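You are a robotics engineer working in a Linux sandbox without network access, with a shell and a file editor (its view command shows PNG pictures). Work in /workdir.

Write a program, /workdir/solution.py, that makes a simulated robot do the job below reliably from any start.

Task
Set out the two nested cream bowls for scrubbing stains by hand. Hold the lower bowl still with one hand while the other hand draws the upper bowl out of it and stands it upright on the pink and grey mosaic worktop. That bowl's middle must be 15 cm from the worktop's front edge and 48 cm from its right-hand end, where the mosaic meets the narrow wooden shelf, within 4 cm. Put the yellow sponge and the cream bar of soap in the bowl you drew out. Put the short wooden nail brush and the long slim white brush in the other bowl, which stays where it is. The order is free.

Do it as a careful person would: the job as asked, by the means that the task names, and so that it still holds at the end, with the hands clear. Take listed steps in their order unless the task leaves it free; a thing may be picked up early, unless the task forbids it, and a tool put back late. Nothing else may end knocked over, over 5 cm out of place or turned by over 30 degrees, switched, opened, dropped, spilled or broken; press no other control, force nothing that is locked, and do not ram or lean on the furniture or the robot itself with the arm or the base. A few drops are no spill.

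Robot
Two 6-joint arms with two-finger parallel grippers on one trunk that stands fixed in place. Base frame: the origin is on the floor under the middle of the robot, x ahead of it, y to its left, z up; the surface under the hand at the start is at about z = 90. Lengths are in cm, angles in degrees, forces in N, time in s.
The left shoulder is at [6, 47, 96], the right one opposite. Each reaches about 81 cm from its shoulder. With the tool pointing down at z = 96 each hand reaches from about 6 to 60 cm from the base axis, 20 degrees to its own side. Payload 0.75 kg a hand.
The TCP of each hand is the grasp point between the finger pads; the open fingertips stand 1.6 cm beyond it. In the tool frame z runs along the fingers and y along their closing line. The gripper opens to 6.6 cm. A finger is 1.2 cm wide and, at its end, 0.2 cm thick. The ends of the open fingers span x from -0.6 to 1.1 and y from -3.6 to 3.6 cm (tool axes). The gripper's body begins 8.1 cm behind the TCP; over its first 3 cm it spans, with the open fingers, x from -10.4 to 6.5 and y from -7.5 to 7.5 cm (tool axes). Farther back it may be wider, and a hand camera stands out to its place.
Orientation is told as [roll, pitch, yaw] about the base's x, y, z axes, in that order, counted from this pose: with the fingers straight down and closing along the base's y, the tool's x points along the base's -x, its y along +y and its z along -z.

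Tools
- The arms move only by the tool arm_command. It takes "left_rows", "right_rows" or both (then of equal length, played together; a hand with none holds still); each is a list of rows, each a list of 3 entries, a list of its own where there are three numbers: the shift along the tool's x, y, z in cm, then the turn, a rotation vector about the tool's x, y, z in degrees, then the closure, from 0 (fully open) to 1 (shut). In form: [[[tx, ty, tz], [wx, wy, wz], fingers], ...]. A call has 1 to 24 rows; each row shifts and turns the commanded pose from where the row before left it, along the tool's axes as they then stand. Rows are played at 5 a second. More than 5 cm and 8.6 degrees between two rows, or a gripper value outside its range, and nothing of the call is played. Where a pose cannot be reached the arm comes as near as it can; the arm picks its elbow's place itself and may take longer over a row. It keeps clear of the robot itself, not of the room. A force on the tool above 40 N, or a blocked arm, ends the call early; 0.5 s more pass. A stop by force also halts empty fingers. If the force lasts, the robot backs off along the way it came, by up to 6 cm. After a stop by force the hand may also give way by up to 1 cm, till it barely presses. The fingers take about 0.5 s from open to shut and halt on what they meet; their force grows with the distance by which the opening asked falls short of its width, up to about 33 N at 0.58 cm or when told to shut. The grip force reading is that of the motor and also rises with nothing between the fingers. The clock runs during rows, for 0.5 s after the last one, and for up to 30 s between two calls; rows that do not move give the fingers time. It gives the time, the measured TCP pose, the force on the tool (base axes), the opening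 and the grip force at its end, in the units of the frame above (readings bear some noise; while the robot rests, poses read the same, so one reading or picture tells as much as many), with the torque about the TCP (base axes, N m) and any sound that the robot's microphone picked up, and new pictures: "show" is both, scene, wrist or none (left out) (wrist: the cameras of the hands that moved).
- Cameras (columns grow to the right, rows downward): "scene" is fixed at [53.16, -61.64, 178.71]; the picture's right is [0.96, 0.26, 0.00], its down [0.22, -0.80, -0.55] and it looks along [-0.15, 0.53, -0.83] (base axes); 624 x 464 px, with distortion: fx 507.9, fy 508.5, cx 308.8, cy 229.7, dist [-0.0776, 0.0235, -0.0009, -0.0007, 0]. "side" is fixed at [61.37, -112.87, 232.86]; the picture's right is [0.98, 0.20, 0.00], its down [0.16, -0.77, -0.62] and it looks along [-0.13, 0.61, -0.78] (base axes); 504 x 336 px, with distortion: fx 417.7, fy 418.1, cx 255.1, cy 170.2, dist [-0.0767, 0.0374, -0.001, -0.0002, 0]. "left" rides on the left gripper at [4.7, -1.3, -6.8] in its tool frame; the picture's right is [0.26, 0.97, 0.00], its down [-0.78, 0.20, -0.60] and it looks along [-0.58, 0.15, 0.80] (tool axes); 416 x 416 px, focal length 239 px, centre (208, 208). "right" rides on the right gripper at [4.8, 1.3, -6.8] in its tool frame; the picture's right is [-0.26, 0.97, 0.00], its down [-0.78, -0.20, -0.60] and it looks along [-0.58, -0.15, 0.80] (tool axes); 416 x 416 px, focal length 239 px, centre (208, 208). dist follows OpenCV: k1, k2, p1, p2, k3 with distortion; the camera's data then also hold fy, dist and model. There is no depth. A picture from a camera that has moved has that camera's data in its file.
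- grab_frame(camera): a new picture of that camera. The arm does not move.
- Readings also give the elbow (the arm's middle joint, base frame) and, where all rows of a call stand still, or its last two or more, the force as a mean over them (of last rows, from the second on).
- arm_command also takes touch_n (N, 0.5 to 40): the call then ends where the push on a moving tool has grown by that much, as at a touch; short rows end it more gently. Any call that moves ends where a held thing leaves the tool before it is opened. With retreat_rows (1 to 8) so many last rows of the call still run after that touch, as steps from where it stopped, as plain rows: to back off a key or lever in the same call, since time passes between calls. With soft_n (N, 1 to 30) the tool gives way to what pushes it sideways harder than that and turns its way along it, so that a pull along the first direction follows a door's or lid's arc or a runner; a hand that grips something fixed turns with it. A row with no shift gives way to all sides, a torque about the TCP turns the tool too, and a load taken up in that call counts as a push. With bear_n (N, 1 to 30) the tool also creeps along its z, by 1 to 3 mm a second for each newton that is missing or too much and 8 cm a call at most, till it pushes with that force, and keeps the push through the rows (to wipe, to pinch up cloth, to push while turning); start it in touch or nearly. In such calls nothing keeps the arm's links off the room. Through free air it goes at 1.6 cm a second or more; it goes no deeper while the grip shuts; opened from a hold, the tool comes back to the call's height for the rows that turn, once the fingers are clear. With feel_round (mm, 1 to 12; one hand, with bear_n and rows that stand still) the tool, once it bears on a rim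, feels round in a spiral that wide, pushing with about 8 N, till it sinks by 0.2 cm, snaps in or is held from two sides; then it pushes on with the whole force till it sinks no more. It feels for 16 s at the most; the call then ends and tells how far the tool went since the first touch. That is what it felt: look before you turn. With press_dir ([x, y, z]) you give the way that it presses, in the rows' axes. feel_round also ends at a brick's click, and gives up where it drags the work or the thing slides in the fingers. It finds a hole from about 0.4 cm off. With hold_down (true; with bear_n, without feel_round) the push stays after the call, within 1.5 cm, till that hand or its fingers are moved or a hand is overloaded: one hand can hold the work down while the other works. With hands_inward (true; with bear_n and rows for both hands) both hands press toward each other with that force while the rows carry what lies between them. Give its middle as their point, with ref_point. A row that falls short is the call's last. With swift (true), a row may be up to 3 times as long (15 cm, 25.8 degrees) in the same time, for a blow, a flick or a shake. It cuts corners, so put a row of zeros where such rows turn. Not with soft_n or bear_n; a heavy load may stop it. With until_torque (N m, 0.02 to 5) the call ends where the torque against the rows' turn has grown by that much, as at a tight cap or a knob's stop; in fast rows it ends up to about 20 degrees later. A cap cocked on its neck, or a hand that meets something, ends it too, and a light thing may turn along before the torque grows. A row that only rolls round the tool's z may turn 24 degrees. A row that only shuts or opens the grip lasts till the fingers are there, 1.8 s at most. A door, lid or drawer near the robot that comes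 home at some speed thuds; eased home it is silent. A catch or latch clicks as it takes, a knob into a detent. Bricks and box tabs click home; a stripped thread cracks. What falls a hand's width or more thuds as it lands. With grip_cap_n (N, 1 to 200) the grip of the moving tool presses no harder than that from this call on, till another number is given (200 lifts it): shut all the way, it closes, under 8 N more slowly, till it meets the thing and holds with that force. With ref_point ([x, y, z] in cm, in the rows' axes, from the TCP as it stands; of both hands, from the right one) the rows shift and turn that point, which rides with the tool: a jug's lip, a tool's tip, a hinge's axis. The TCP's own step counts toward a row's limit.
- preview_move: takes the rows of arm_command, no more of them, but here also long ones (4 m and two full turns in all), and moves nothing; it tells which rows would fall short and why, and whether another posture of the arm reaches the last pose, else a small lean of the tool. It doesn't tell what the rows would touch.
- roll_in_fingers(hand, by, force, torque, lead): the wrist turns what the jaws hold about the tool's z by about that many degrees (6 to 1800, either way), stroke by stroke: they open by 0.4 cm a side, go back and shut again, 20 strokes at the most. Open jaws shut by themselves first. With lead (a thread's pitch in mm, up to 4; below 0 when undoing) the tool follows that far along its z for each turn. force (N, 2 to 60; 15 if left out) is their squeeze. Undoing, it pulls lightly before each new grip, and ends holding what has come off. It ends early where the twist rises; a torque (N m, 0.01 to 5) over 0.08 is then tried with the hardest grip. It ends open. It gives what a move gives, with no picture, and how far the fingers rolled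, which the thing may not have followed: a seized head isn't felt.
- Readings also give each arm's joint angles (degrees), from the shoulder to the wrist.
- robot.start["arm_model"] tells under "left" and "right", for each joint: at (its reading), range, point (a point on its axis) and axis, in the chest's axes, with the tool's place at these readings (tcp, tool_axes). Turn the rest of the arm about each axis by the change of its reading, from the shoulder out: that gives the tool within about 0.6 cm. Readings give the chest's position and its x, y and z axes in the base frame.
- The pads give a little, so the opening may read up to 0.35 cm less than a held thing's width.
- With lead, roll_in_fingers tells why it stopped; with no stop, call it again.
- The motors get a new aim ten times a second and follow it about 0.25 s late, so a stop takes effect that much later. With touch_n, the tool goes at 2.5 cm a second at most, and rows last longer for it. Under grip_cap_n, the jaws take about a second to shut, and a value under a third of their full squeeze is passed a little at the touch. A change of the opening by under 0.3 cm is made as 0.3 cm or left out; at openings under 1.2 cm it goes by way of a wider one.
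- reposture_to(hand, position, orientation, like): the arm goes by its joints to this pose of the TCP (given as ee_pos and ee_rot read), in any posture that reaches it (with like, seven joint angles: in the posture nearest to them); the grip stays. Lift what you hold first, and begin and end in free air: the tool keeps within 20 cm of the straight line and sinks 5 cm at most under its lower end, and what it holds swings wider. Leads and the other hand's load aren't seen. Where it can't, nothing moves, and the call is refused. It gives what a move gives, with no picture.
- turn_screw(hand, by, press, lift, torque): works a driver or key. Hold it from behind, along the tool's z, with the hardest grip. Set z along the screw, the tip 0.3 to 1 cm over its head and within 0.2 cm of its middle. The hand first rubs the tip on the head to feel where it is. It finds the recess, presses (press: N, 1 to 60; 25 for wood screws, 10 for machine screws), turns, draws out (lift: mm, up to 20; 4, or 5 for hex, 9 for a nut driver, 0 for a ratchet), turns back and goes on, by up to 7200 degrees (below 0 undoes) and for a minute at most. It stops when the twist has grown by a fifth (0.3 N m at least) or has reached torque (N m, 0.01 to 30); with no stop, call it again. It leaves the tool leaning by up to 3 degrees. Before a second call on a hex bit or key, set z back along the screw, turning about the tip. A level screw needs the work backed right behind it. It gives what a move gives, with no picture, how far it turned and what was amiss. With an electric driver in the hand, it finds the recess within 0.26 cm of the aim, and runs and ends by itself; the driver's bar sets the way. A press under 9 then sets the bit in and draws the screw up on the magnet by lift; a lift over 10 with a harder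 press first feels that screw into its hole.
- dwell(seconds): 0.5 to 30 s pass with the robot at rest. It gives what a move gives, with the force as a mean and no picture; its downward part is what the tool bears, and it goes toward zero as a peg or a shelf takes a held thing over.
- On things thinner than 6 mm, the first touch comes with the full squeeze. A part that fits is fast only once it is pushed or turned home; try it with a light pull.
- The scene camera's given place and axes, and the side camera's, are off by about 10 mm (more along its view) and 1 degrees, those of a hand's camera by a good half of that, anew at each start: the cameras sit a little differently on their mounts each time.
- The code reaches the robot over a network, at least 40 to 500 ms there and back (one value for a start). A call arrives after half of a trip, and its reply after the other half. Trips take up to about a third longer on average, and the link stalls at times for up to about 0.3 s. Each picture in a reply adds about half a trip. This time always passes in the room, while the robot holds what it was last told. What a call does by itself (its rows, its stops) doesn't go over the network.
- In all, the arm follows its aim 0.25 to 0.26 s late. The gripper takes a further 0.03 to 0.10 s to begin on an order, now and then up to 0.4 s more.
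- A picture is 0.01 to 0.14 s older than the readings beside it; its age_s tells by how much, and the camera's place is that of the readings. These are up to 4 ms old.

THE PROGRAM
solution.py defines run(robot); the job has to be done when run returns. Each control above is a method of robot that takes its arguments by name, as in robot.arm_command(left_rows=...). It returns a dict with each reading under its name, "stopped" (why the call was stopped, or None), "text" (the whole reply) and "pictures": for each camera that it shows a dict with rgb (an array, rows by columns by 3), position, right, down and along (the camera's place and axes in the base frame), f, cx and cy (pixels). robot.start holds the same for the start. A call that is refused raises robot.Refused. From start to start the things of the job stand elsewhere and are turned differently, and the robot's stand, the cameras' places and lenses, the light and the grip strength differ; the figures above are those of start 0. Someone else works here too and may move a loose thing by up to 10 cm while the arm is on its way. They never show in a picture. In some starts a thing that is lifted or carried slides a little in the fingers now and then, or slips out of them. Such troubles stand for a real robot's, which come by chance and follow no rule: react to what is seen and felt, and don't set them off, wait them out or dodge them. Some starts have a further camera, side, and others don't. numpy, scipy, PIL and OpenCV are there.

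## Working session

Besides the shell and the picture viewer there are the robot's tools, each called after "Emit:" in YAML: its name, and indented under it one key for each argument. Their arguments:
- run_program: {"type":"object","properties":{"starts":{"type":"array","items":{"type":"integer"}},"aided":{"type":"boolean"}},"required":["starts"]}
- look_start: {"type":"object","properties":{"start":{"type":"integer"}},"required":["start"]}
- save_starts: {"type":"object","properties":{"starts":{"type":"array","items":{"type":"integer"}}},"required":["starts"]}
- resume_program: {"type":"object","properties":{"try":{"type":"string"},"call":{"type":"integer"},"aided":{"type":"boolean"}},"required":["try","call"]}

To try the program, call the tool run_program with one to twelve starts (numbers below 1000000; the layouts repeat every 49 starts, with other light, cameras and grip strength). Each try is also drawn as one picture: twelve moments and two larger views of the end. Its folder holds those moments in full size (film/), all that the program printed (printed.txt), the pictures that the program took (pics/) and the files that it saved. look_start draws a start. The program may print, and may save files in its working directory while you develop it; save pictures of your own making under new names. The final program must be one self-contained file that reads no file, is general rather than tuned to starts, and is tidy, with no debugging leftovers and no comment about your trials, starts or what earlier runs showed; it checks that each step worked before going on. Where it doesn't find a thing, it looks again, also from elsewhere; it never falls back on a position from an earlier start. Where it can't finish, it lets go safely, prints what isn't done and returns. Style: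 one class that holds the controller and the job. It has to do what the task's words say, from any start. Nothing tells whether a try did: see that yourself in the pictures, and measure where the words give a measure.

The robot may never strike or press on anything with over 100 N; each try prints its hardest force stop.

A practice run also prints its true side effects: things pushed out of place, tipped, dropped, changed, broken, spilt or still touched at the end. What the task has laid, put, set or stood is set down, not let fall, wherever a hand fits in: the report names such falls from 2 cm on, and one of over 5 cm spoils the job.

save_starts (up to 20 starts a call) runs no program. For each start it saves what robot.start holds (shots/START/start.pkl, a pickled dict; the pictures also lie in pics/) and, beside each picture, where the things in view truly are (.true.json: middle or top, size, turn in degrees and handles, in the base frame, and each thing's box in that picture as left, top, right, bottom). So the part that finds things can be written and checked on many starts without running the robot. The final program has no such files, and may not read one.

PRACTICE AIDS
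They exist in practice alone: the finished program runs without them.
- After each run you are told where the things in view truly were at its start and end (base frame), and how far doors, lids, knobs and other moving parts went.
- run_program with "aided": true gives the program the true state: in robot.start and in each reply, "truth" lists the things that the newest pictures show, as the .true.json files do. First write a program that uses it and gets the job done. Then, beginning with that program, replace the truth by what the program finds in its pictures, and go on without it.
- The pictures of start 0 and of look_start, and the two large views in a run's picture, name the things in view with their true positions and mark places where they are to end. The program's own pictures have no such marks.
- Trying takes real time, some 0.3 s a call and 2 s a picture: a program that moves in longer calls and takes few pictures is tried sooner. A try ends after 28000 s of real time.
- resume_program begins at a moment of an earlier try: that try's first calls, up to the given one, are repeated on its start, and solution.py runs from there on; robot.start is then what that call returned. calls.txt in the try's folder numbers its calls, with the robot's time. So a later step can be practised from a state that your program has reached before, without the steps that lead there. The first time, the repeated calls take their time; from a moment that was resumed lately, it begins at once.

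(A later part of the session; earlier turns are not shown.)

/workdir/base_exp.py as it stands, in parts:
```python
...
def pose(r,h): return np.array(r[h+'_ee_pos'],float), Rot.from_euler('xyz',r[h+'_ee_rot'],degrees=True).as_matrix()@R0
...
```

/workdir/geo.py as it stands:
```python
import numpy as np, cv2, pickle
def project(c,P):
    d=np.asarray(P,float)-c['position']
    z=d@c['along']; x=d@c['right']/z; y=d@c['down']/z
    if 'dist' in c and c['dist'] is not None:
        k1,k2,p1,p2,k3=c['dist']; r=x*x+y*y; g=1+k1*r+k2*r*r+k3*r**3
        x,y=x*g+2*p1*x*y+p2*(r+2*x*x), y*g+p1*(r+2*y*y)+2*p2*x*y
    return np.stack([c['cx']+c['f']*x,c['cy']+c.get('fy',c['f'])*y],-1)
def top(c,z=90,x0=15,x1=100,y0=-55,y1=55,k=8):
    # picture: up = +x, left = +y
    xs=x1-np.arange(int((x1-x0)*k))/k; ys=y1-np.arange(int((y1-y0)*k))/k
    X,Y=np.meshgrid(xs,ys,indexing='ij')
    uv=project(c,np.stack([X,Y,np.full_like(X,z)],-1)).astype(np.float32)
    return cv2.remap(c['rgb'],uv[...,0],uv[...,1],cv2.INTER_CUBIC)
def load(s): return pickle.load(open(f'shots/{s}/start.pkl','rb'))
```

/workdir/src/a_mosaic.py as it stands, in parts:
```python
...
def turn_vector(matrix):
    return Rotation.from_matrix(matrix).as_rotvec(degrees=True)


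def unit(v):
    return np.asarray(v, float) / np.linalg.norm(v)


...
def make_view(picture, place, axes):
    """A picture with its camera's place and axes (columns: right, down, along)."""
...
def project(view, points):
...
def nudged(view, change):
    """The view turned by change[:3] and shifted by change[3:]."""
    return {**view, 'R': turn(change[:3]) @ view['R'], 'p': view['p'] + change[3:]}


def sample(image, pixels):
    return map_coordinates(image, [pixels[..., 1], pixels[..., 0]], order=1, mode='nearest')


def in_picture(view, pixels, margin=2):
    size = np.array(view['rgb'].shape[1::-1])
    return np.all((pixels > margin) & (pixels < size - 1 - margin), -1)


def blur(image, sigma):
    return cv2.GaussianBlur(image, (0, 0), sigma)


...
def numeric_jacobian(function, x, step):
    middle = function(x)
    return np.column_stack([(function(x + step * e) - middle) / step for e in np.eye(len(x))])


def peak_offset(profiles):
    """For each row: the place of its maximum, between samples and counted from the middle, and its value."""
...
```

Emit:
run_program:
  starts: [1,4,9]
  aided: true

```text
start 1: the program ran to its end; ended at 171 s after 60 calls; force stops 0; side effects: none; picture: runs/005_start1/film.png
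truly, at the start (base frame, cm): cereal bowl middle [38.4, -11.0, 93.4], turned -90.0 degrees; cereal bowl middle [38.4, -11.0, 95.9], turned -108.0 degrees; mosaic worktop top [49.0, -6.0, 90.0], turned -90.0 degrees; nail brush middle [43.4, -24.0, 91.7], turned -90.0 degrees; stain brush middle [37.7, -34.1, 91.3], turned 78.0 degrees; sponge middle [51.0, 6.5, 91.4]; soap bar middle [43.0, 22.0, 91.0], turned 101.0 degrees; tap spout middle [70.5, 49.1, 114.8], turned to 0.0 degrees (shut 0.0, open 40.0)
truly, at the end (base frame, cm): cereal bowl middle [38.4, -11.0, 93.4], turned -90.0 degrees; cereal bowl middle [38.4, -11.0, 95.9], turned -108.0 degrees; mosaic worktop top [49.0, -6.0, 90.0], turned -90.0 degrees; nail brush middle [43.4, -24.0, 91.7], turned -90.0 degrees; stain brush middle [37.7, -34.1, 91.3], turned 78.0 degrees; sponge middle [51.0, 6.5, 91.4]; soap bar middle [43.0, 22.0, 91.0], turned 101.0 degrees; tap spout middle [70.5, 49.1, 114.8], turned to 0.0 degrees (shut 0.0, open 40.0); soap box lid middle [65.5, -51.2, 90.4], turned -90.0 degrees
truly, parts that move: tap spout turns from 0 (shut) to 40 (open) degrees: 0 at the start, 0 to 0 on the way, 0 at the end; tap lever turns from 0 (shut) to 90 (open) degrees: 0 at the start, 0 to 0 on the way, 0 at the end
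5.72] err [ 0.02  0.16 -0.27] rot [ 1.  -0.5 -0.3] F [-10.5, 17.5, -10.1] w 6.6 0.0 J [56.3, 19.3, 0.0, 65.0, -2.0, 91.7, 86.4] None
rnd left t 124.5 cmd [ 50.95  17.49 108.36] err [-0.09 -0.12 -0.11] rot [ 0.9  0.1 -0.4] F [-14.0, 10.3, -6.6] w 6.6 0.1 J [37.8, 19.3, 0.0, 63.7, -12.5, 72.3, 121.3] None
rnd left t 128.0 cmd [ 31.72   3.53 105.47] err [ 0.02  0.39 -0.41] rot [ 0.8 -0.3 -0.1] F [-12.7, 21.6, -11.7] w 6.6 0.1 J [59.6, 28.3, 0.0, 51.4, -1.0, 96.8, 52.9] None
rnd left t 130.1 cmd [ 38.88  13.93 105.78] err [ 0.22 -0.2  -1.63] rot [ 2.2  1.1 -0.7] F [8.0, -8.1, -0.9] w 6.6 0.1 J [45.7, 28.5, 0.0, 52.9, -1.3, 105.1, 76.2] None
rnd left t 132.1 cmd [ 33.98   5.27 107.32] err [ 0.08  0.37 -0.28] rot [ 1.2  0.1 -0.3] F [-8.8, 15.1, -6.6] w 6.6 0.0 J [57.0, 27.8, 0.0, 48.4, -3.0, 99.3, 118.7] None
rnd left t 133.6 cmd [ 32.04   4.38 106.7 ] err [ 0.28 -0.17 -1.88] rot [2.4 0.8 0.1] F [13.6, -23.7, 8.4] w 6.6 0.0 J [60.1, 25.5, 0.0, 56.7, -4.3, 91.5, 107.2] None
rnd left t 138.7 cmd [ 43.53  11.72 105.16] err [ 0.07 -0.27 -1.82] rot [2.  1.1 0.1] F [14.8, -17.5, 6.5] w 6.6 0.0 J [46.8, 18.8, 0.0, 72.0, -9.4, 70.6, -59.6] None
rnd left t 143.8 cmd [ 43.85  22.3  106.75] err [ 0.29 -0.16 -0.41] rot [ 0.8  0.5 -0.6] F [5.4, -3.0, 2.4] w 6.6 0.1 J [33.0, 22.9, 0.0, 57.6, 0.3, 103.0, 81.3] None
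rnd left t 147.8 cmd [ 35.37   9.61 107.79] err [ 0.27 -0.17 -1.68] rot [ 2.1  0.8 -0.1] F [9.9, -12.4, 4.5] w 6.6 0.0 J [52.0, 18.9, 0.0, 64.5, -0.7, 88.8, -15.3] None
rnd left t 151.1 cmd [ 30.5   -6.33 106.06] err [ 0.04  0.39 -0.71] rot [ 1.5  0.2 -0.4] F [-11.5, 22.7, -8.8] w 6.6 0.1 J [61.0, 29.9, 0.0, 52.5, 12.8, 72.7, 71.8] None
rnd left t 155.8 cmd [ 35.25  10.44 109.03] err [ 0.11 -0.45 -1.53] rot [ 2.   1.  -0.1] F [16.0, -20.5, 10.2] w 6.6 0.1 J [51.3, 22.4, 0.0, 56.1, 0.7, 98.9, -79.0] None
rnd left t 160.6 cmd [ 33.9   16.91 106.39] err [ 0.23 -0.32 -1.11] rot [ 1.8  0.6 -0.6] F [11.9, -13.0, 5.9] w 6.6 0.0 J [50.4, 3.9, 0.0, 87.5, -6.7, 78.9, 67.3] None
rnd left t 162.5 cmd [ 33.01   7.53 106.88] err [-0.18  0.15 -0.45] rot [ 0.8 -0.5 -0.2] F [-10.4, 16.5, -9.9] w 6.6 0.0 J [56.8, 15.1, 0.0, 70.0, -2.7, 82.9, 100.9] None
rnd left t 167.0 cmd [ 32.69   6.14 107.2 ] err [-0.    0.03 -0.35] rot [ 0.8 -0.1  0. ] F [-11.9, 18.8, -11.7] w 6.6 0.0 J [57.6, 21.4, 0.0, 59.2, -1.8, 91.8, -26.7] None
park left t 170.5 cmd [ 30.  30. 114.] err [ 0.43 -0.56 -0.57] rot [ 1.1  0.5 -1. ] F [11.1, -8.8, 7.8] w 6.6 0.1 J [36.1, -8.9, 0.0, 85.6, -0.6, 104.3, 34.9] None

start 4: the program ran to its end; ended at 154 s after 60 calls; force stops 0; side effects: none; picture: runs/005_start4/film.png
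truly, at the start (base frame, cm): cereal bowl middle [42.4, -11.0, 93.4], turned -90.0 degrees; cereal bowl middle [42.4, -11.0, 95.9], turned -108.0 degrees; mosaic worktop top [54.0, -6.0, 90.0], turned -90.0 degrees; nail brush middle [58.6, -17.5, 91.7], turned -134.0 degrees; stain brush middle [49.3, -35.0, 91.3], turned -109.0 degrees; sponge middle [56.0, 6.5, 91.4]; soap bar middle [47.1, 24.2, 91.0], turned 59.0 degrees
truly, at the end (base frame, cm): cereal bowl middle [42.4, -11.0, 93.4], turned -90.0 degrees; cereal bowl middle [42.4, -11.0, 95.9], turned -108.0 degrees; mosaic worktop top [54.0, -6.0, 90.0], turned -90.0 degrees; nail brush middle [58.6, -17.5, 91.7], turned -134.0 degrees; stain brush middle [49.3, -35.0, 91.3], turned -109.0 degrees; sponge middle [56.0, 6.5, 91.4]; soap bar middle [47.1, 24.2, 91.0], turned 59.0 degrees
truly, parts that move: tap spout turns from 0 (shut) to 40 (open) degrees: 0 at the start, 0 to 0 on the way, 0 at the end; tap lever turns from 0 (shut) to 90 (open) degrees: 0 at the start, 0 to 0 on the way, 0 at the end
 err [ 0.11  0.25 -0.69] rot [ 1.  -0.1 -0.3] F [-13.1, 21.4, -8.9] w 6.59 0.0 J [56.9, 37.1, 0.0, 40.1, 12.3, 77.1, 73.2] None
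rnd left t 121.4 cmd [ 40.25  10.44 109.03] err [ 0.29 -0.38 -1.98] rot [1.7 1.3 0. ] F [20.0, -21.9, 10.8] w 6.59 0.0 J [46.5, 31.9, 0.0, 41.3, 1.0, 104.1, -78.9] None
rnd left t 126.2 cmd [ 38.9   16.91 106.39] err [ 0.22 -0.21 -1.52] rot [ 1.1  0.8 -0.1] F [13.1, -11.6, 6.4] w 6.59 0.1 J [45.2, 10.5, 0.0, 79.5, -6.2, 79.9, 67.1] None
rnd left t 128.0 cmd [ 38.01   7.53 106.88] err [ 0.17  0.07 -0.43] rot [ 0.6 -0.3  0. ] F [-12.0, 16.7, -10.1] w 6.59 0.0 J [51.7, 22.6, 0.0, 58.7, -2.4, 86.6, 100.5] None
rnd left t 132.4 cmd [ 37.69   6.14 107.2 ] err [ 0.03  0.2  -0.36] rot [ 0.5 -0.2  0.2] F [-12.6, 20.0, -10.4] w 6.59 0.1 J [52.7, 28.8, 0.0, 47.4, -1.7, 95.8, -26.9] None
rnd left t 134.2 cmd [ 49.9   18.66 106.79] err [ 0.13 -0.47 -1.56] rot [ 1.2  1.5 -0. ] F [16.7, -14.4, 6.5] w 6.59 0.1 J [37.8, 21.2, 0.0, 65.1, -12.5, 75.8, -63.4] None
rnd left t 138.8 cmd [ 38.54   7.27 106.93] err [ 0.25 -0.01 -0.7 ] rot [ 0.9 -0.   0. ] F [3.0, -0.3, 0.8] w 6.59 0.2 J [50.9, 34.0, 0.0, 39.3, -1.0, 103.6, 86.6] None
rnd left t 140.2 cmd [ 44.96  12.46 106.92] err [-0.11 -0.2  -1.8 ] rot [1.7 1.4 0.4] F [20.2, -20.6, 10.3] w 6.59 0.1 J [43.8, 31.7, 0.0, 45.9, -5.1, 96.8, 70.8] None
rnd left t 141.9 cmd [ 36.11  -1.28 109.96] err [ 0.29  0.12 -1.9 ] rot [2.1 0.5 0.1] F [-3.0, 5.2, -8.0] w 6.59 0.1 J [60.3, 30.3, 0.0, 45.2, -7.3, 82.1, 105.2] None
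rnd left t 143.9 cmd [ 44.87  17.6  108.21] err [ 0.18 -0.38 -1.72] rot [1.1 1.  0.3] F [13.2, -12.1, 6.5] w 6.59 0.1 J [38.4, 9.9, 0.0, 79.8, -2.7, 66.5, 66.3] None
rnd left t 145.7 cmd [ 36.39   4.6  105.69] err [ 0.14  0.16 -0.34] rot [ 0.5 -0.4  0. ] F [-11.0, 16.9, -9.3] w 6.59 0.1 J [54.8, 22.9, 0.0, 60.7, -1.6, 81.5, 77.4] None
rnd left t 147.5 cmd [ 50.47   9.81 107.12] err [-0.07 -0.12 -0.33] rot [ 0.2 -0.  -0.4] F [-19.6, 17.4, -11.1] w 6.59 0.0 J [44.1, 33.0, 0.0, 43.5, -12.0, 81.7, 84.1] None
rnd left t 149.7 cmd [ 37.83  21.3  105.79] err [ 0.43 -0.38 -0.82] rot [0.9 0.4 0.2] F [12.2, -11.1, 3.3] w 6.59 0.1 J [40.0, 7.5, 0.0, 82.7, -2.1, 85.1, 44.4] None
rnd left t 151.7 cmd [ 46.74  21.63 105.01] err [-0.45  0.24 -0.28] rot [ 0.4  0.1 -0. ] F [-11.5, 5.4, -2.6] w 6.59 0.0 J [28.8, 10.3, 0.0, 81.4, 8.1, 70.2, -4.0] None
park left t 153.9 cmd [ 30.  30. 114.] err [ 0.25 -0.15 -0.94] rot [ 0.1 -0.1 -0.1] F [10.6, -6.7, 6.6] w 6.59 0.1 J [35.4, -10.5, 0.0, 88.0, -0.1, 102.4, 35.2] None

start 9: the program ran to its end; ended at 180 s after 60 calls; force stops 0; side effects: none; picture: runs/005_start9/film.png
truly, at the start (base frame, cm): cereal bowl middle [38.3, -6.0, 93.4], turned -90.0 degrees; cereal bowl middle [38.3, -6.0, 95.9], turned -108.0 degrees; mosaic worktop top [49.0, -1.0, 90.0], turned -90.0 degrees; nail brush middle [55.0, -21.2, 91.7], turned -144.0 degrees; stain brush middle [30.8, -21.4, 91.3], turned -118.0 degrees; sponge middle [51.0, 11.5, 91.4]; soap bar middle [42.5, 30.0, 91.0], turned -88.0 degrees
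truly, at the end (base frame, cm): cereal bowl middle [38.3, -6.0, 93.4], turned -90.0 degrees; cereal bowl middle [38.3, -6.0, 95.9], turned -108.0 degrees; mosaic worktop top [49.0, -1.0, 90.0], turned -90.0 degrees; nail brush middle [55.0, -21.2, 91.7], turned -144.0 degrees; stain brush middle [30.8, -21.4, 91.3], turned -118.0 degrees; sponge middle [51.0, 11.5, 91.4]; soap bar middle [42.5, 30.0, 91.0], turned -88.0 degrees; ashtray middle [75.1, 34.9, 91.8], turned -90.0 degrees; tap spout middle [70.5, 54.1, 114.8], turned to 0.0 degrees (shut 0.0, open 40.0); tap lever middle [72.4, 54.1, 97.1], turned to 0.0 degrees (shut 0.0, open 90.0); soap box lid middle [65.5, -46.2, 90.4], turned -90.0 degrees
truly, parts that move: tap spout turns from 0 (shut) to 40 (open) degrees: 0 at the start, 0 to 0 on the way, 0 at the end; tap lever turns from 0 (shut) to 90 (open) degrees: 0 at the start, 0 to 0 on the way, 0 at the end
.59 0.1 J [50.6, 15.2, 0.0, 71.0, 16.4, 92.0, 117.9] None
rnd left t 138.9 cmd [ 33.98  10.27 107.32] err [-3.88 -9.96  3.81] rot [-11.9  10.2  30.7] F [-11.4, 21.5, -15.1] w 6.59 0.1 J [59.9, 32.4, 0.0, 33.2, 7.5, 102.4, 160.0] None
rnd left t 140.7 cmd [ 32.04   9.38 106.7 ] err [ -3.18 -10.74   4.43] rot [-12.   10.3  31.1] F [-2.9, 7.7, -1.6] w 6.59 0.0 J [63.4, 33.0, 0.0, 32.3, 3.6, 100.5, 147.7] None
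rnd left t 143.1 cmd [ 50.32  16.91 105.58] err [-9.87 -3.8  -1.96] rot [-10.8  11.5  30.7] F [15.7, -13.9, 6.0] w 6.59 0.1 J [39.4, 15.2, 0.0, 76.3, 13.0, 75.4, 94.2] None
rnd left t 147.9 cmd [ 43.53  16.72 105.16] err [-8.83 -7.15 -0.24] rot [-10.5  11.   31.3] F [11.3, -15.7, 5.5] w 6.59 0.0 J [55.6, 11.8, 0.0, 78.4, -7.6, 75.0, -13.2] None
rnd left t 150.8 cmd [ 44.42  19.17 105.82] err [-10.45  -6.69   0.35] rot [-11.9  10.3  31. ] F [-13.0, 10.2, -7.7] w 6.59 0.1 J [44.2, 14.7, 0.0, 71.7, 15.2, 91.2, -81.8] None
rnd left t 154.3 cmd [ 43.85  27.3  106.75] err [-12.35 -10.98  -1.55] rot [-1.5 14.9 88.3] F [11.7, -11.0, 5.0] w 6.59 0.1 J [42.4, 5.6, 0.0, 86.0, 15.9, 86.5, -175.0] None
rnd left t 155.6 cmd [ 35.37  14.61 107.79] err [-3.87  1.76 -2.58] rot [  -5.3  -21.9 -151. ] F [7.1, -6.0, 0.2] w 6.59 0.0 J [42.4, 5.6, 0.0, 86.1, 15.8, 86.5, -175.2] None
rnd left t 159.3 cmd [ 30.5   -1.33 106.06] err [-1.77 32.59 -6.91] rot [  -4.9  -23.5 -151.6] F [10.4, -7.9, -0.3] w 6.59 0.2 J [33.6, -2.9, 0.0, 108.4, 1.5, 91.2, -107.5] None
rnd left t 162.6 cmd [ 35.25  15.44 109.03] err [-5.25  7.43 -5.65] rot [  4.2  -1.9 -93.3] F [-2.2, 3.1, -5.2] w 6.59 0.1 J [44.6, -3.5, 0.0, 99.2, 0.9, 84.1, -174.9] None
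rnd left t 165.5 cmd [ 33.53   4.79 107.47] err [-13.51  20.26  -6.18] rot [  4.3  -2.7 -93.7] F [8.3, -7.7, 4.2] w 6.59 0.2 J [51.5, -18.3, 0.0, 118.5, 7.8, 79.5, -107.7] None
rnd left t 169.1 cmd [ 33.9   21.91 106.39] err [ 2.63  1.9  -4.39] rot [  3.9  -3.3 -94.1] F [-10.9, 5.8, -4.5] w 6.59 0.0 J [31.9, 0.9, 0.0, 97.5, 10.5, 75.8, -42.8] None
rnd left t 171.2 cmd [ 33.01  12.53 106.88] err [-5.23 12.54 -5.75] rot [  4.   -2.8 -93.6] F [11.1, -8.2, 1.2] w 6.59 0.1 J [39.4, -9.4, 0.0, 110.3, 9.2, 78.2, -8.4] None
rnd left t 175.9 cmd [ 32.69  11.14 107.2 ] err [-6.26 14.31 -5.63] rot [  3.8  -2.3 -93.2] F [9.8, -7.9, 4.6] w 6.59 0.1 J [43.1, -12.0, 0.0, 111.9, 5.1, 78.6, -131.7] None
park left t 179.5 cmd [ 30.  30. 114.] err [14.77 -3.15 -3.72] rot [  3.6  -3.7 -93.8] F [-15.3, 7.3, -9.8] w 6.59 0.1 J [28.4, 13.8, 0.0, 63.7, -2.1, 98.4, -66.0] None
```

```bash
cd /workdir; cat > fing2.py <<'E'
import sys,pickle; sys.path.insert(0,'src')
from a_mosaic import *
from base_exp import pose
ims=[]
for run in('005_start4',):
    L=pickle.load(open(f'runs/{run}/log.pkl','rb'))
    for tag,h,p,R,r in L:
        if tag.startswith('open'):
            pic=r['pictures'][h]; q,Rq=pose(r,h)
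            if tag=='open0': print(h,(Rq.T@(pic['position']-q)).round(3),(Rq.T@np.column_stack([pic['right'],pic['down'],pic['along']])).T.round(4).tolist())
            if tag in('open0','open0.5','open1') and len(ims)%4!=3 or tag=='open0': ims.append((255*(pic['rgb'][:,:,::-1]/255)**.55).astype(np.uint8))
cv2.imwrite('v/g.png',cv2.resize(np.vstack([np.hstack(ims[:3]),np.hstack(ims[4:7])]),None,fx=1.4,fy=1.4))
E
python3 fing2.py
```

```text
right [ 4.825  1.244 -6.792] [[-0.2552, 0.9669, -0.0023], [-0.7757, -0.2062, -0.5965], [-0.5772, -0.1504, 0.8027]]
right [ 4.815  1.285 -6.81 ] [[-0.2545, 0.9671, -0.0012], [-0.7761, -0.2051, -0.5963], [-0.5769, -0.1508, 0.8028]]
left [ 4.641 -1.273 -6.878] [[0.2562, 0.9666, -0.0012], [-0.7762, 0.205, -0.5963], [-0.5761, 0.1537, 0.8028]]
left [ 4.62  -1.291 -6.837] [[0.256, 0.9667, -0.0012], [-0.7767, 0.205, -0.5958], [-0.5756, 0.1535, 0.8032]]
```

View /workdir/v/g.png

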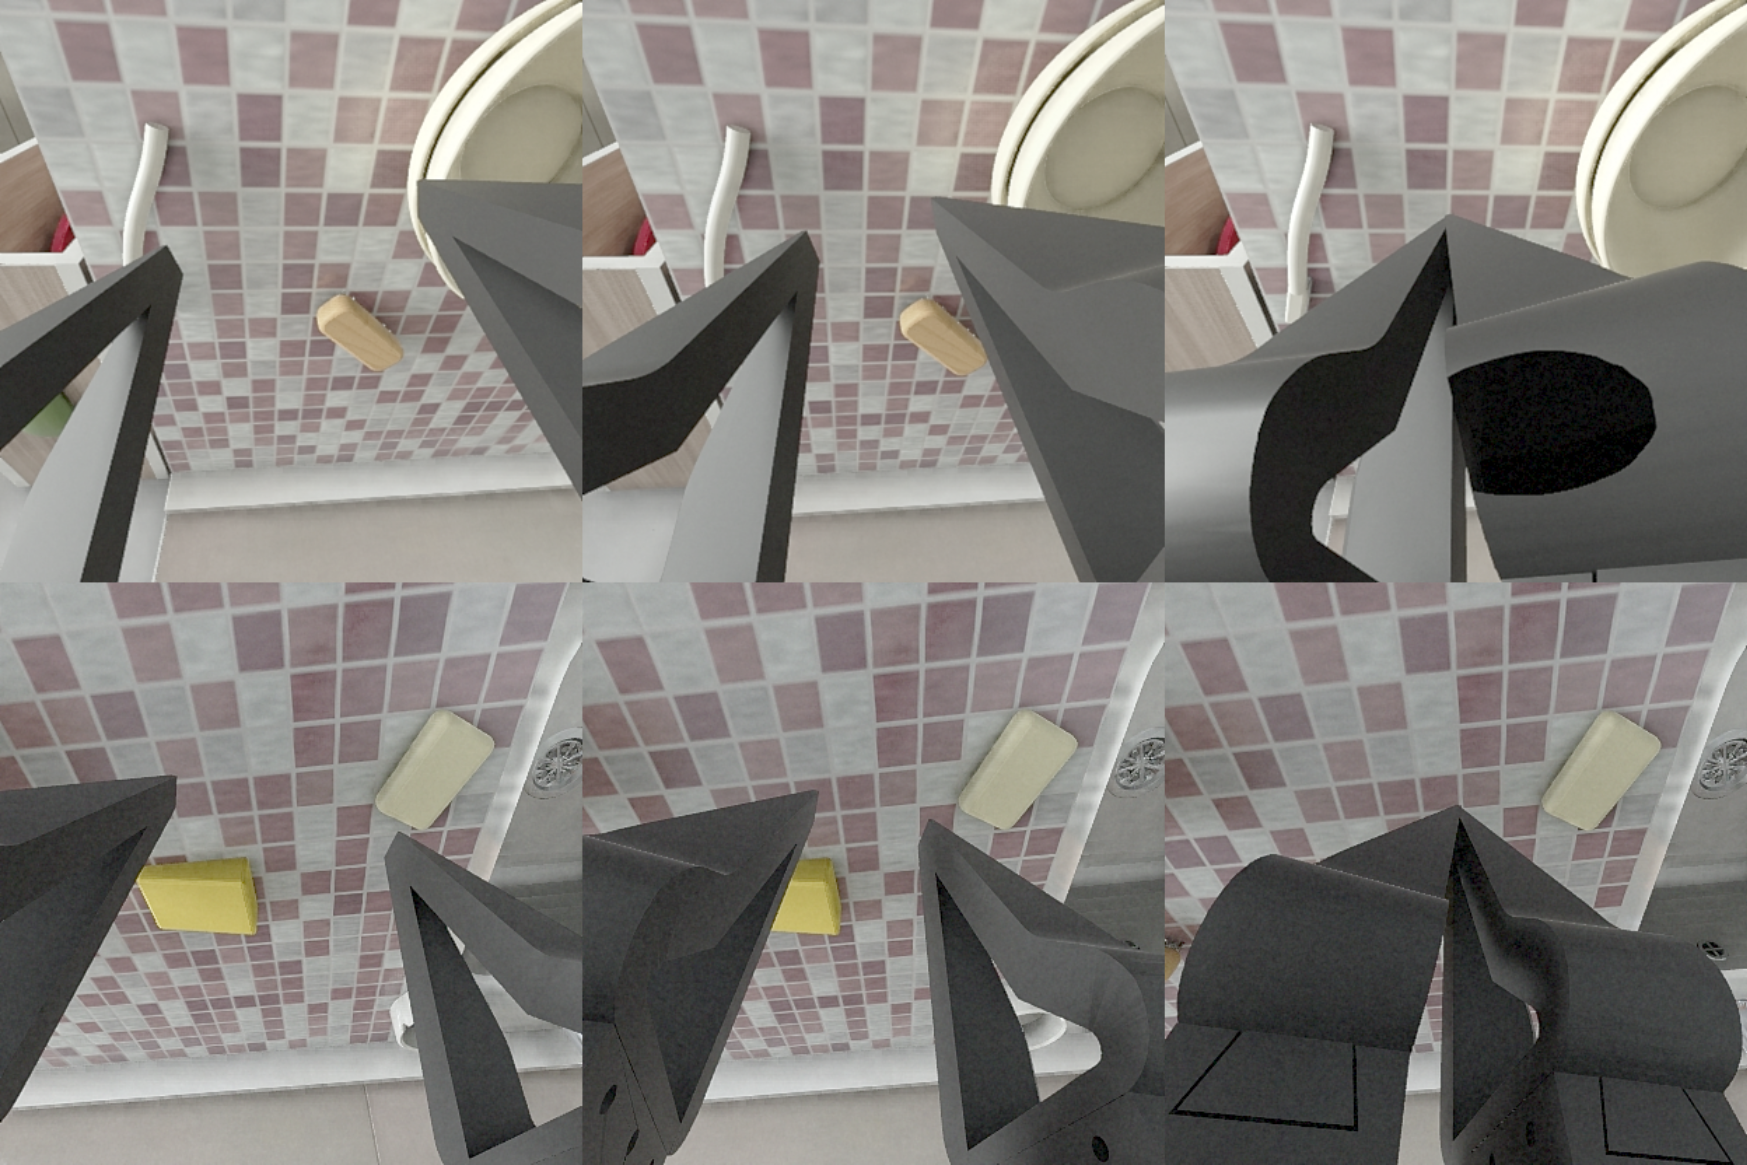

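```bash
cd /workdir; cat > fing3.py <<'E'
import sys,pickle; sys.path.insert(0,'src')
from a_mosaic import *
from base_exp import pose
from geo import load
def mount(r,h):
    pic=r['pictures'][h]; q,Rq=pose(r,h)
    return make_view(pic,Rq.T@(pic['position']-q),Rq.T@np.column_stack([pic['right'],pic['down'],pic['along']]))
def segs(m,w):
    xa,xb,zt,xc,t0,xd,t1,yc=m; out=[]
    for s in(-1,1):
        f=lambda x,y,z:np.array([x,s*(w/2+y),z])
        out+= [(f(xa,t0,zt),f(xd,t1,-1)),(f(xb,0,zt),f(xc,yc,-1)),(f(xa,0,zt),f(xb,0,zt))]
    return out
def ld(v,seg,pts):
    a,b=project(v,np.array(seg)); n=unit((b-a)[::-1]*[1,-1]); return (np.array(pts)-a)@n
if __name__=='__main__':
    L=pickle.load(open('runs/005_start4/log.pkl','rb')); v=mount([l[4] for l in L if l[0]=='open0'][0],'right')
    obs={6.6:{0:[(166,245),(0,333)],1:[(183,273),(124,581)],2:[(169,248),(183,273)],3:[(418,181),(582,183)],4:[(419,220),(582,497)],5:[(418,183),(419,220)]},
     3.3:{0:[(222.6,231),(17.6,366)],1:[(236.6,259),(201.6,581)],2:[(225,234),(236.6,259)],3:[(349.6,197),(581.6,226)],4:[(354.6,228),(504.6,581)],5:[(349.6,199),(354.6,228)]},
     0:{0:[(283.2,214),(85.2,356)],3:[(283.2,214),(463.2,277)]}}
    def f(x):
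        vv=nudged(v,x[:6]); r=[ld(vv,segs(x[6:],w)[k],np.array(p)/1.4) for w in obs for k,p in obs[w].items()]
        return np.r_[np.concatenate(r),x[:3]/.3,(x[6]+x[7])*20,(x[8]-1.6)*20,x[13]*20]
    r=least_squares(f,[0,0,0,0,0,0,.6,-.6,1.6,-.9,.1,.9,1.2,0]); print(r.x.round(2),abs(r.fun).max())
E
python3 fing3.py
```

```text
[-0.18 -0.03  0.7  -1.   -0.18  0.35  0.5  -0.5   1.57 -1.49 -0.03  0.96
  1.17  0.27] 5.70141712912505
```

```bash
cd /workdir; cat >> fing3.py <<'E'
    print(r.fun.round(1))
    def segs2(m,w):
        out=[]
        for s in(-1,1):
            f=lambda x,y,z:np.array([x,s*(w/2+y),z]); A,B,C,D=m.reshape(4,3)
            out+=[(f(*A),f(*C)),(f(*B),f(*D)),(f(*A),f(*B))]
        return out
    def f(x):
        vv=nudged(v,x[:6]); r=[ld(vv,segs2(x[6:],w)[k],np.array(p)/1.4) for w in obs for k,p in obs[w].items()]
        return np.r_[np.concatenate(r),x[:3]/.3,(x[6]+x[9])*20,(x[8]-1.6)*20,(x[14]+1)*20,(x[17]+1)*20]
    r=least_squares(f,[0,0,0,0,0,0,.6,0,1.6,-.6,0,1.6,1,1.2,-1,-1,0,-1]); print(r.x[:6].round(2),r.x[6:].reshape(4,3).round(2),r.fun.round(1))
E
python3 fing3.py
```

```text
[-0.18 -0.03  0.7  -1.   -0.18  0.35  0.5  -0.5   1.57 -1.49 -0.03  0.96
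  1.17  0.27] 5.70141712912505
[-0.  -2.4 -0.4  1.1  0.3  0.2 -1.5  1.4 -1.2 -2.3  0.8  0.1  0.4  5.7
 -0.6 -3.  -0.4  0.1  0.1  2.9  1.   1.3  0.6  0.4 -0.3 -0.8 -0.1 -1.1
 -0.6 -0.1  2.3  0.  -0.6  5.5]
[-0.12 -0.    0.74 -0.95 -0.15  0.3 ] [[ 0.51  0.04  1.6 ]
 [-0.51  0.05  1.66]
 [ 0.98  1.22 -1.  ]
 [-1.55  0.34 -1.  ]] [-0.3 -2.6 -0.6  0.5  0.5 -0.  -1.3  1.7 -1.  -1.7  0.9  0.4  0.4  5.8
 -0.2 -2.2  0.4  0.5  0.   3.2  0.5  0.1  0.1 -0.1 -0.  -0.2 -0.7 -1.1
 -0.4 -0.   2.5 -0.  -0.   0.   0. ]
```

```bash
cd /workdir; cat > src/b_fingers.py <<'E'


# ---------------------------------------------------------------- the fingers

# Corners of a finger's outline (tool axes, y from its pad): the two of its end, then one on each long side.
FINGER = np.array([[0.51, 0.04, 1.6], [-0.51, 0.05, 1.66], [0.98, 1.22, -1.0], [-1.55, 0.34, -1.0]])


def finger_outline(width):
    """Points along the outline of both fingers, each with a second point farther along the same edge."""
    points, ahead = [], []
    for side in (-1, 1):
        near, far, back, inner = (FINGER + [0, width / 2, 0]) * [1, side, 1]
        for a, b, n in ((back, near, 14), (near, far, 6), (far, inner, 14)):
            t = (np.arange(n)[:, None] + 0.5) / n * 0.9 + 0.05
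            points.append(a + t * (b - a))
            ahead.append(points[-1] + side * 0.01 * (b - a))
    return np.vstack(points), np.vstack(ahead)


def fit_mount(views, width):
    """A hand camera's true place on its gripper, from the fingers' outline in views given in tool axes."""
    view = views[0]
    image = np.mean([v['log'][..., 0] for v in views], 0)
    points, ahead = finger_outline(width)

    def outline(v, shift=0.0):
        pixels = project(v, points - shift)
        tangent = project(v, ahead - shift) - pixels
        return pixels, tangent[..., ::-1] * [-1, 1] / np.linalg.norm(tangent, axis=-1, keepdims=True)

    span = np.arange(-2.1, 2.11, 0.15)
    shifts = np.stack(np.meshgrid(span, span[2:-2], span[2:-2]), -1).reshape(-1, 1, 3)
    pixels, outward = outline(view, shifts)
    soft = blur(image, 1.5)
    rise = sample(soft, pixels + 3.5 * outward) - sample(soft, pixels - 3.5 * outward)
    score = np.mean(np.clip(rise, -0.4, 0.4) * in_picture(view, pixels), 1)
    view = nudged(view, np.r_[0, 0, 0, shifts[score.argmax(), 0]])
    start, soft = view, blur(image, 0.8)
    for reach in (6, 3, 2):
        pixels, outward = outline(view)
        steps = np.arange(-reach - 1, reach + 1.1, 0.5)
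        profile = sample(soft, pixels[:, None] + steps[:, None] * outward[:, None])
        offset, rise = peak_offset(profile[:, 4:] - profile[:, :-4])
        good = (rise > 0.08) & in_picture(view, pixels, 5)
        seen = pixels + outward * offset[:, None] * 0.5

        def misfit(x):
            gap = np.sum((project(nudged(start, x), points) - seen) * outward, 1)
            return np.r_[gap[good], x[:3]]

        fit = least_squares(misfit, np.zeros(6), loss='soft_l1', f_scale=0.5)
        view = nudged(start, fit.x)
    view['edges']=(good,seen,outward)
    return view, np.sum(abs(fit.fun[:-3]) < 1.2) / len(points)
E
cat > fing4.py <<'E'
import sys,pickle; sys.path.insert(0,'src')
exec(open('src/a_mosaic.py').read()+open('src/b_fingers.py').read())
from fing3 import mount
from geo import load
D=[]
for s in range(40):
    d=load(s)
    for h in('right','left'):
        v0=mount(d,h); D.append((s,h,[v0],6.6))
for s in(1,4,9):
    L=pickle.load(open(f'runs/005_start{s}/log.pkl','rb'))
    for h in('right','left'):
        vs=[mount(l[4],h) for l in L if l[0]=='rnd' and l[1]==h]
        for k in range(3): D.append((s,h,vs[4*k:4*k+3],6.6))
        l=[l for l in L if l[0]=='open0.25' and l[1]==h][0]; D.append((s,h,[mount(l[4],h)],l[4][h+'_gripper_width']))
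E=[]
for s,h,vs,w in D:
    v,q=fit_mount(vs,w); E.append((s,h,w,q,{k:x for k,x in vs[0].items() if k not in('rgb','log')},{k:x for k,x in v.items() if k not in('rgb','log')}))
    if len(E)>80 or q<.7: print(s,h,w,round(q,2),turn_vector(v['R']@vs[0]['R'].T).round(2),(v['p']-vs[0]['p']).round(2))
G=[e for e in E[:80] if e[3]>.6]; S=np.array([np.r_[turn_vector(e[5]['R']@e[4]['R'].T),e[5]['p']-e[4]['p']] for e in G]); print(len(G),np.median([e[3] for e in G]),S.mean(0).round(2),S.std(0).round(2),abs(S).max(0).round(2))
pickle.dump(E,open('fing.pkl','wb'))
E
time python3 fing4.py
```

```text
27 right 6.6 0.65 [ 0.4  -0.25  1.6 ] [-0.35  0.85  0.43]
1 right 6.6 0.88 [0.52 1.66 1.04] [-2.04 -0.02  1.21]
1 right 6.6 0.96 [0.6  1.04 1.01] [-1.91 -0.    1.21]
1 right 6.6 0.62 [-1.31 -4.03 -0.54] [-1.27 -0.38  1.56]
1 right 5.0 0.85 [0.64 1.62 1.44] [-2.02  0.03  1.16]
1 left 6.6 1.0 [-0.13  0.97 -0.33] [-0.54 -0.17 -0.07]
1 left 6.6 1.0 [-0.45  1.09 -0.39] [-0.38 -0.29 -0.05]
1 left 6.6 0.99 [-0.44  1.04 -0.41] [-0.35 -0.2  -0.06]
1 left 5.0 1.0 [-0.43  1.05 -0.63] [-0.35 -0.29 -0.14]
4 right 6.6 0.94 [0.53 0.89 0.86] [-1.06 -0.06  0.25]
4 right 6.6 1.0 [0.39 0.42 0.7 ] [-0.97  0.04  0.24]
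4 right 6.6 0.93 [0.64 1.3  0.87] [-1.11 -0.06  0.23]
4 right 5.01 0.94 [0.38 0.47 0.86] [-1.05 -0.05  0.15]
4 left 6.6 1.0 [-0.17  0.17 -0.44] [-0.15 -0.04 -0.76]
4 left 6.6 0.99 [-0.3   0.57 -0.65] [-0.33  0.16 -0.74]
4 left 6.6 1.0 [-0.12  0.34 -0.45] [-0.16  0.17 -0.74]
4 left 5.01 0.99 [-0.1   0.2  -0.67] [-0.11  0.05 -0.77]
9 right 6.6 0.96 [0.63 0.69 0.39] [ 0.01  0.11 -0.25]
9 right 6.6 0.99 [0.65 0.5  0.25] [ 0.18  0.12 -0.25]
9 right 6.6 0.97 [0.75 0.71 0.41] [ 0.01  0.12 -0.27]
9 right 4.99 0.96 [0.72 0.66 0.53] [ 0.07  0.17 -0.26]
9 left 6.6 1.0 [-0.25  0.97 -0.31] [-0.49  0.2  -0.35]
9 left 6.6 0.9 [-0.52  1.95 -0.76] [-0.52  0.22 -0.39]
9 left 6.6 0.62 [-0.36  0.09  0.32] [ 0.22  0.69 -1.56]
9 left 4.99 0.97 [ 0.12  0.86 -0.24] [-0.44  0.26 -0.42]
80 0.9558823529411765 [ 0.03  0.91  0.14 -0.59  0.04  0.15] [0.82 0.45 1.01 0.43 0.42 0.53] [2.53 1.84 3.96 1.99 1.3  1.46]
real	0m29.809s
user	0m28.064s
sys	0m1.594s
```

```bash
cd /workdir; cat > fing5.py <<'E'
import sys,pickle,re
exec(open('src/a_mosaic.py').read()+open('src/b_fingers.py').read())
E=[e for e in pickle.load(open('fing.pkl','rb')) if e[3]>.8]
F0=FINGER.copy(); q=np.zeros(12)
X={i:np.r_[turn_vector(e[5]['R']@e[4]['R'].T),e[5]['p']-e[4]['p']] for i,e in enumerate(E)}
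for it in range(4):
    H=np.zeros((12,12));g=np.zeros(12);RES={'left':[],'right':[]};B={}
    for i,(s,h,w,_,v0,v) in enumerate(E):
        good,seen,out=v['edges']
        def f(x):
            global FINGER
            FINGER=F0+x[6:].reshape(4,3); P,Q=finger_outline(w); vv=nudged(v0,x[:6])
            a=project(vv,P); t=project(vv,Q)-a; n=t[:,::-1]*[-1,1]/np.linalg.norm(t,axis=1,keepdims=True)
            return np.r_[np.sum((a-seen)*n,1)*good/.4,x[:3]/.5,x[3:6]/.45]
        x=np.r_[X[i],q]; r=f(x); J=numeric_jacobian(f,x,1e-4); W=np.r_[1/np.sqrt(1+(r[:-6]/1.5)**2),np.ones(6)]
        RES[h].append(np.where(good,r[:-6]*.4,np.nan)); r=r*W; J=J*W[:,None]
        Ja,Jb=J[:,:6],J[:,6:]; Pj=np.linalg.pinv(Ja); B[i]=(Pj@r,Pj@Jb); Jb=Jb-Ja@(Pj@Jb); r=r-Ja@(Pj@r); H+=Jb.T@Jb; g+=Jb.T@r
    for k in(8,11): H[k,k]+=1e6
    H+=np.eye(12)*1
    dq=-np.linalg.solve(H,g); q=q+dq
    for i in X: X[i]=X[i]-B[i][0]-B[i][1]@dq
print((F0+q.reshape(4,3)).round(3).tolist(),np.sqrt(np.diag(np.linalg.inv(H))).round(3))
for h in RES: print(h,np.nanmedian(RES[h],0).round(1).reshape(2,-1))
for h in RES:
    S=np.array([X[i] for i in X if E[i][1]==h]); print(h,S.mean(0).round(2),S.std(0).round(2))
t=open('src/b_fingers.py').read(); open('src/b_fingers.py','w').write(re.sub(r'FINGER = .*','FINGER = np.array(%s)'%(F0+q.reshape(4,3)).round(3).tolist(),t,count=1))
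E
python3 fing5.py; python3 fing4.py >/dev/null;  python3 fing5.py; python3 fing4.py
```

```text
[[1.104, -0.07, 1.149], [0.157, -0.11, 1.057], [1.567, 0.787, -1.0], [-0.542, 0.074, -1.0]] [0.064 0.038 0.106 0.072 0.037 0.105 0.053 0.076 0.001 0.098 0.045 0.001]
left [[ 0.1  0.1  0.1 -0.1  0.   0.  -0.  -0.  -0.  -0.1 -0.1 -0.2 -0.1  0.4
  -0.  -0.   0.  -0.  -0.   0.1  0.1  0.  -0.  -0.  -0.  -0.  -0.   0.
   0.   0.   0.  -0.   0.   0. ]
 [-0.  -0.  -0.  -0.   0.   0.   0.   0.  -0.   0.   0.1 -0.  -0.  -0.1
   0.1  0.1  0.   0.  -0.   0.1 -0.  -0.  -0.1 -0.  -0.  -0.   0.  -0.
   0.  -0.  -0.   0.   0.   0. ]]
right [[ 0.1 -0.  -0.  -0.  -0.1 -0.1 -0.1 -0.  -0.1 -0.   0.   1.4  1.6  1.1
   0.1  0.   0.   0.  -0.  -0.   0.1  0.   0.  -0.   0.1  0.1  0.  -0.
  -0.   0.   0.  -0.  -0.1 -0.1]
 [ 0.1  0.   0.   0.   0.   0.1  0.   0.  -0.  -0.1 -0.1 -0.2 -0.2  0.
   0.  -0.  -0.   0.1  0.1  0.  -0.  -0.  -0.  -0.  -0.1 -0.  -0.  -0.
  -0.  -0.   0.   0.1  0.  -0.1]]
left [ 0.05  0.03 -0.24  0.13  0.04 -0.16] [0.29 0.3  0.55 0.34 0.28 0.49]
right [-0.03 -0.03  0.28 -0.13 -0.08  0.16] [0.32 0.3  0.36 0.54 0.23 0.5 ]
[[1.079, -0.073, 1.15], [0.133, -0.114, 1.059], [1.546, 0.768, -1.0], [-0.553, 0.063, -1.0]] [0.069 0.041 0.116 0.078 0.041 0.114 0.056 0.084 0.001 0.106 0.049 0.001]
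left [[ 0.1  0.   0.   0.   0.   0.  -0.  -0.  -0.  -0.  -0.1 -0.1 -0.1  0.3
  -0.   0.  -0.  -0.  -0.   0.1  0.  -0.  -0.  -0.  -0.1  0.  -0.   0.
   0.   0.  -0.  -0.   0.  -0. ]
 [-0.  -0.   0.  -0.   0.  -0.  -0.   0.   0.   0.1 -0.  -0.1 -0.  -0.1
   0.   0.1  0.1  0.   0.   0.  -0.1 -0.  -0.  -0.  -0.  -0.  -0.  -0.
  -0.  -0.   0.  -0.  -0.   0. ]]
right [[-0.   0.  -0.  -0.1 -0.1 -0.1 -0.  -0.1  0.  -0.   0.1  0.8  0.8  0.8
   0.1 -0.  -0.  -0.1  0.  -0.   0.   0.   0.1  0.  -0.   0.1  0.  -0.
   0.  -0.  -0.1 -0.1 -0.  -0.1]
 [ 0.1  0.1  0.   0.1  0.   0.  -0.  -0.1 -0.1 -0.1 -0.1 -0.1 -0.1  0.
   0.  -0.  -0.   0.1  0.1  0.  -0.  -0.  -0.1 -0.  -0.  -0.  -0.  -0.
   0.  -0.  -0.  -0.   0.   0. ]]
left [ 0.11  0.01 -0.22  0.11  0.04 -0.15] [0.3  0.34 0.54 0.34 0.27 0.49]
right [-0.06 -0.01  0.37 -0.13 -0.05  0.17] [0.34 0.32 0.43 0.53 0.23 0.5 ]
7 right 6.6 0.69 [ 0.18 -2.04  1.04] [-0.34  0.51  0.32]
14 right 6.6 0.54 [ 1.1  -2.47  0.19] [ 1.39  1.51 -1.73]
26 right 6.6 0.65 [-0.4  -1.12  1.2 ] [0.44 0.37 0.52]
27 right 6.6 0.66 [-0.6  -1.21  1.05] [0.24 0.56 0.31]
36 left 6.6 0.66 [-2.12 -1.11  0.31] [ 0.11 -0.34 -0.56]
1 right 6.6 0.65 [-0.32 -5.47  0.02] [-0.73 -0.27  1.46]
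1 right 6.6 0.97 [ 0.13 -0.16  0.86] [-1.26 -0.13  1.05]
1 right 6.6 0.68 [-0.   -5.5   0.09] [-0.67 -0.21  1.47]
1 right 5.0 0.76 [ 0.22 -0.29  1.75] [-1.36 -0.07  1.22]
1 left 6.6 1.0 [ 0.29  0.04 -0.09] [ 0.03 -0.02 -0.16]
1 left 6.6 1.0 [ 0.03  0.24 -0.1 ] [ 0.18 -0.12 -0.14]
1 left 6.6 1.0 [ 0.06  0.28 -0.11] [ 0.19 -0.02 -0.16]
1 left 5.0 1.0 [ 0.13  0.27 -0.26] [ 0.13 -0.08 -0.07]
4 right 6.6 0.91 [0.12 0.27 0.84] [-0.5  -0.18  0.13]
4 right 6.6 1.0 [-0.08 -0.28  0.48] [-0.41 -0.11  0.11]
4 right 6.6 0.93 [0.15 0.35 0.71] [-0.52 -0.2   0.12]
4 right 5.01 0.93 [-0.15 -0.29  0.57] [-0.54 -0.22  0.18]
4 left 6.6 1.0 [ 0.22 -0.53 -0.21] [ 0.39  0.1  -0.81]
4 left 6.6 0.99 [ 0.12 -0.07 -0.45] [ 0.2   0.31 -0.8 ]
4 left 6.6 1.0 [ 0.28 -0.26 -0.24] [ 0.36  0.31 -0.8 ]
4 left 5.01 0.99 [ 0.24 -0.51 -0.44] [ 0.35  0.2  -0.65]
9 right 6.6 0.96 [0.26 0.33 0.13] [ 0.48 -0.04 -0.35]
9 right 6.6 1.0 [0.26 0.02 0.  ] [ 0.66 -0.03 -0.34]
9 right 6.6 0.97 [0.29 0.29 0.09] [ 0.49 -0.05 -0.37]
9 right 4.99 1.0 [0.18 0.13 0.11] [ 0.48 -0.05 -0.19]
9 left 6.6 1.0 [ 0.43 -0.11  0.04] [ 0.11  0.38 -0.42]
9 left 6.6 0.74 [-0.48  0.22 -1.99] [ 0.13  0.14 -0.25]
9 left 6.6 0.74 [-0.32  0.83  0.57] [ 0.52  0.76 -1.67]
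9 left 4.99 0.99 [ 0.7  -0.01  0.1 ] [ 0.06  0.43 -0.33]
79 0.9705882352941176 [ 0.03 -0.01  0.27 -0.01  0.05  0.05] [0.51 0.54 0.87 0.41 0.32 0.5 ] [2.12 2.04 3.16 1.32 0.94 1.27]
```

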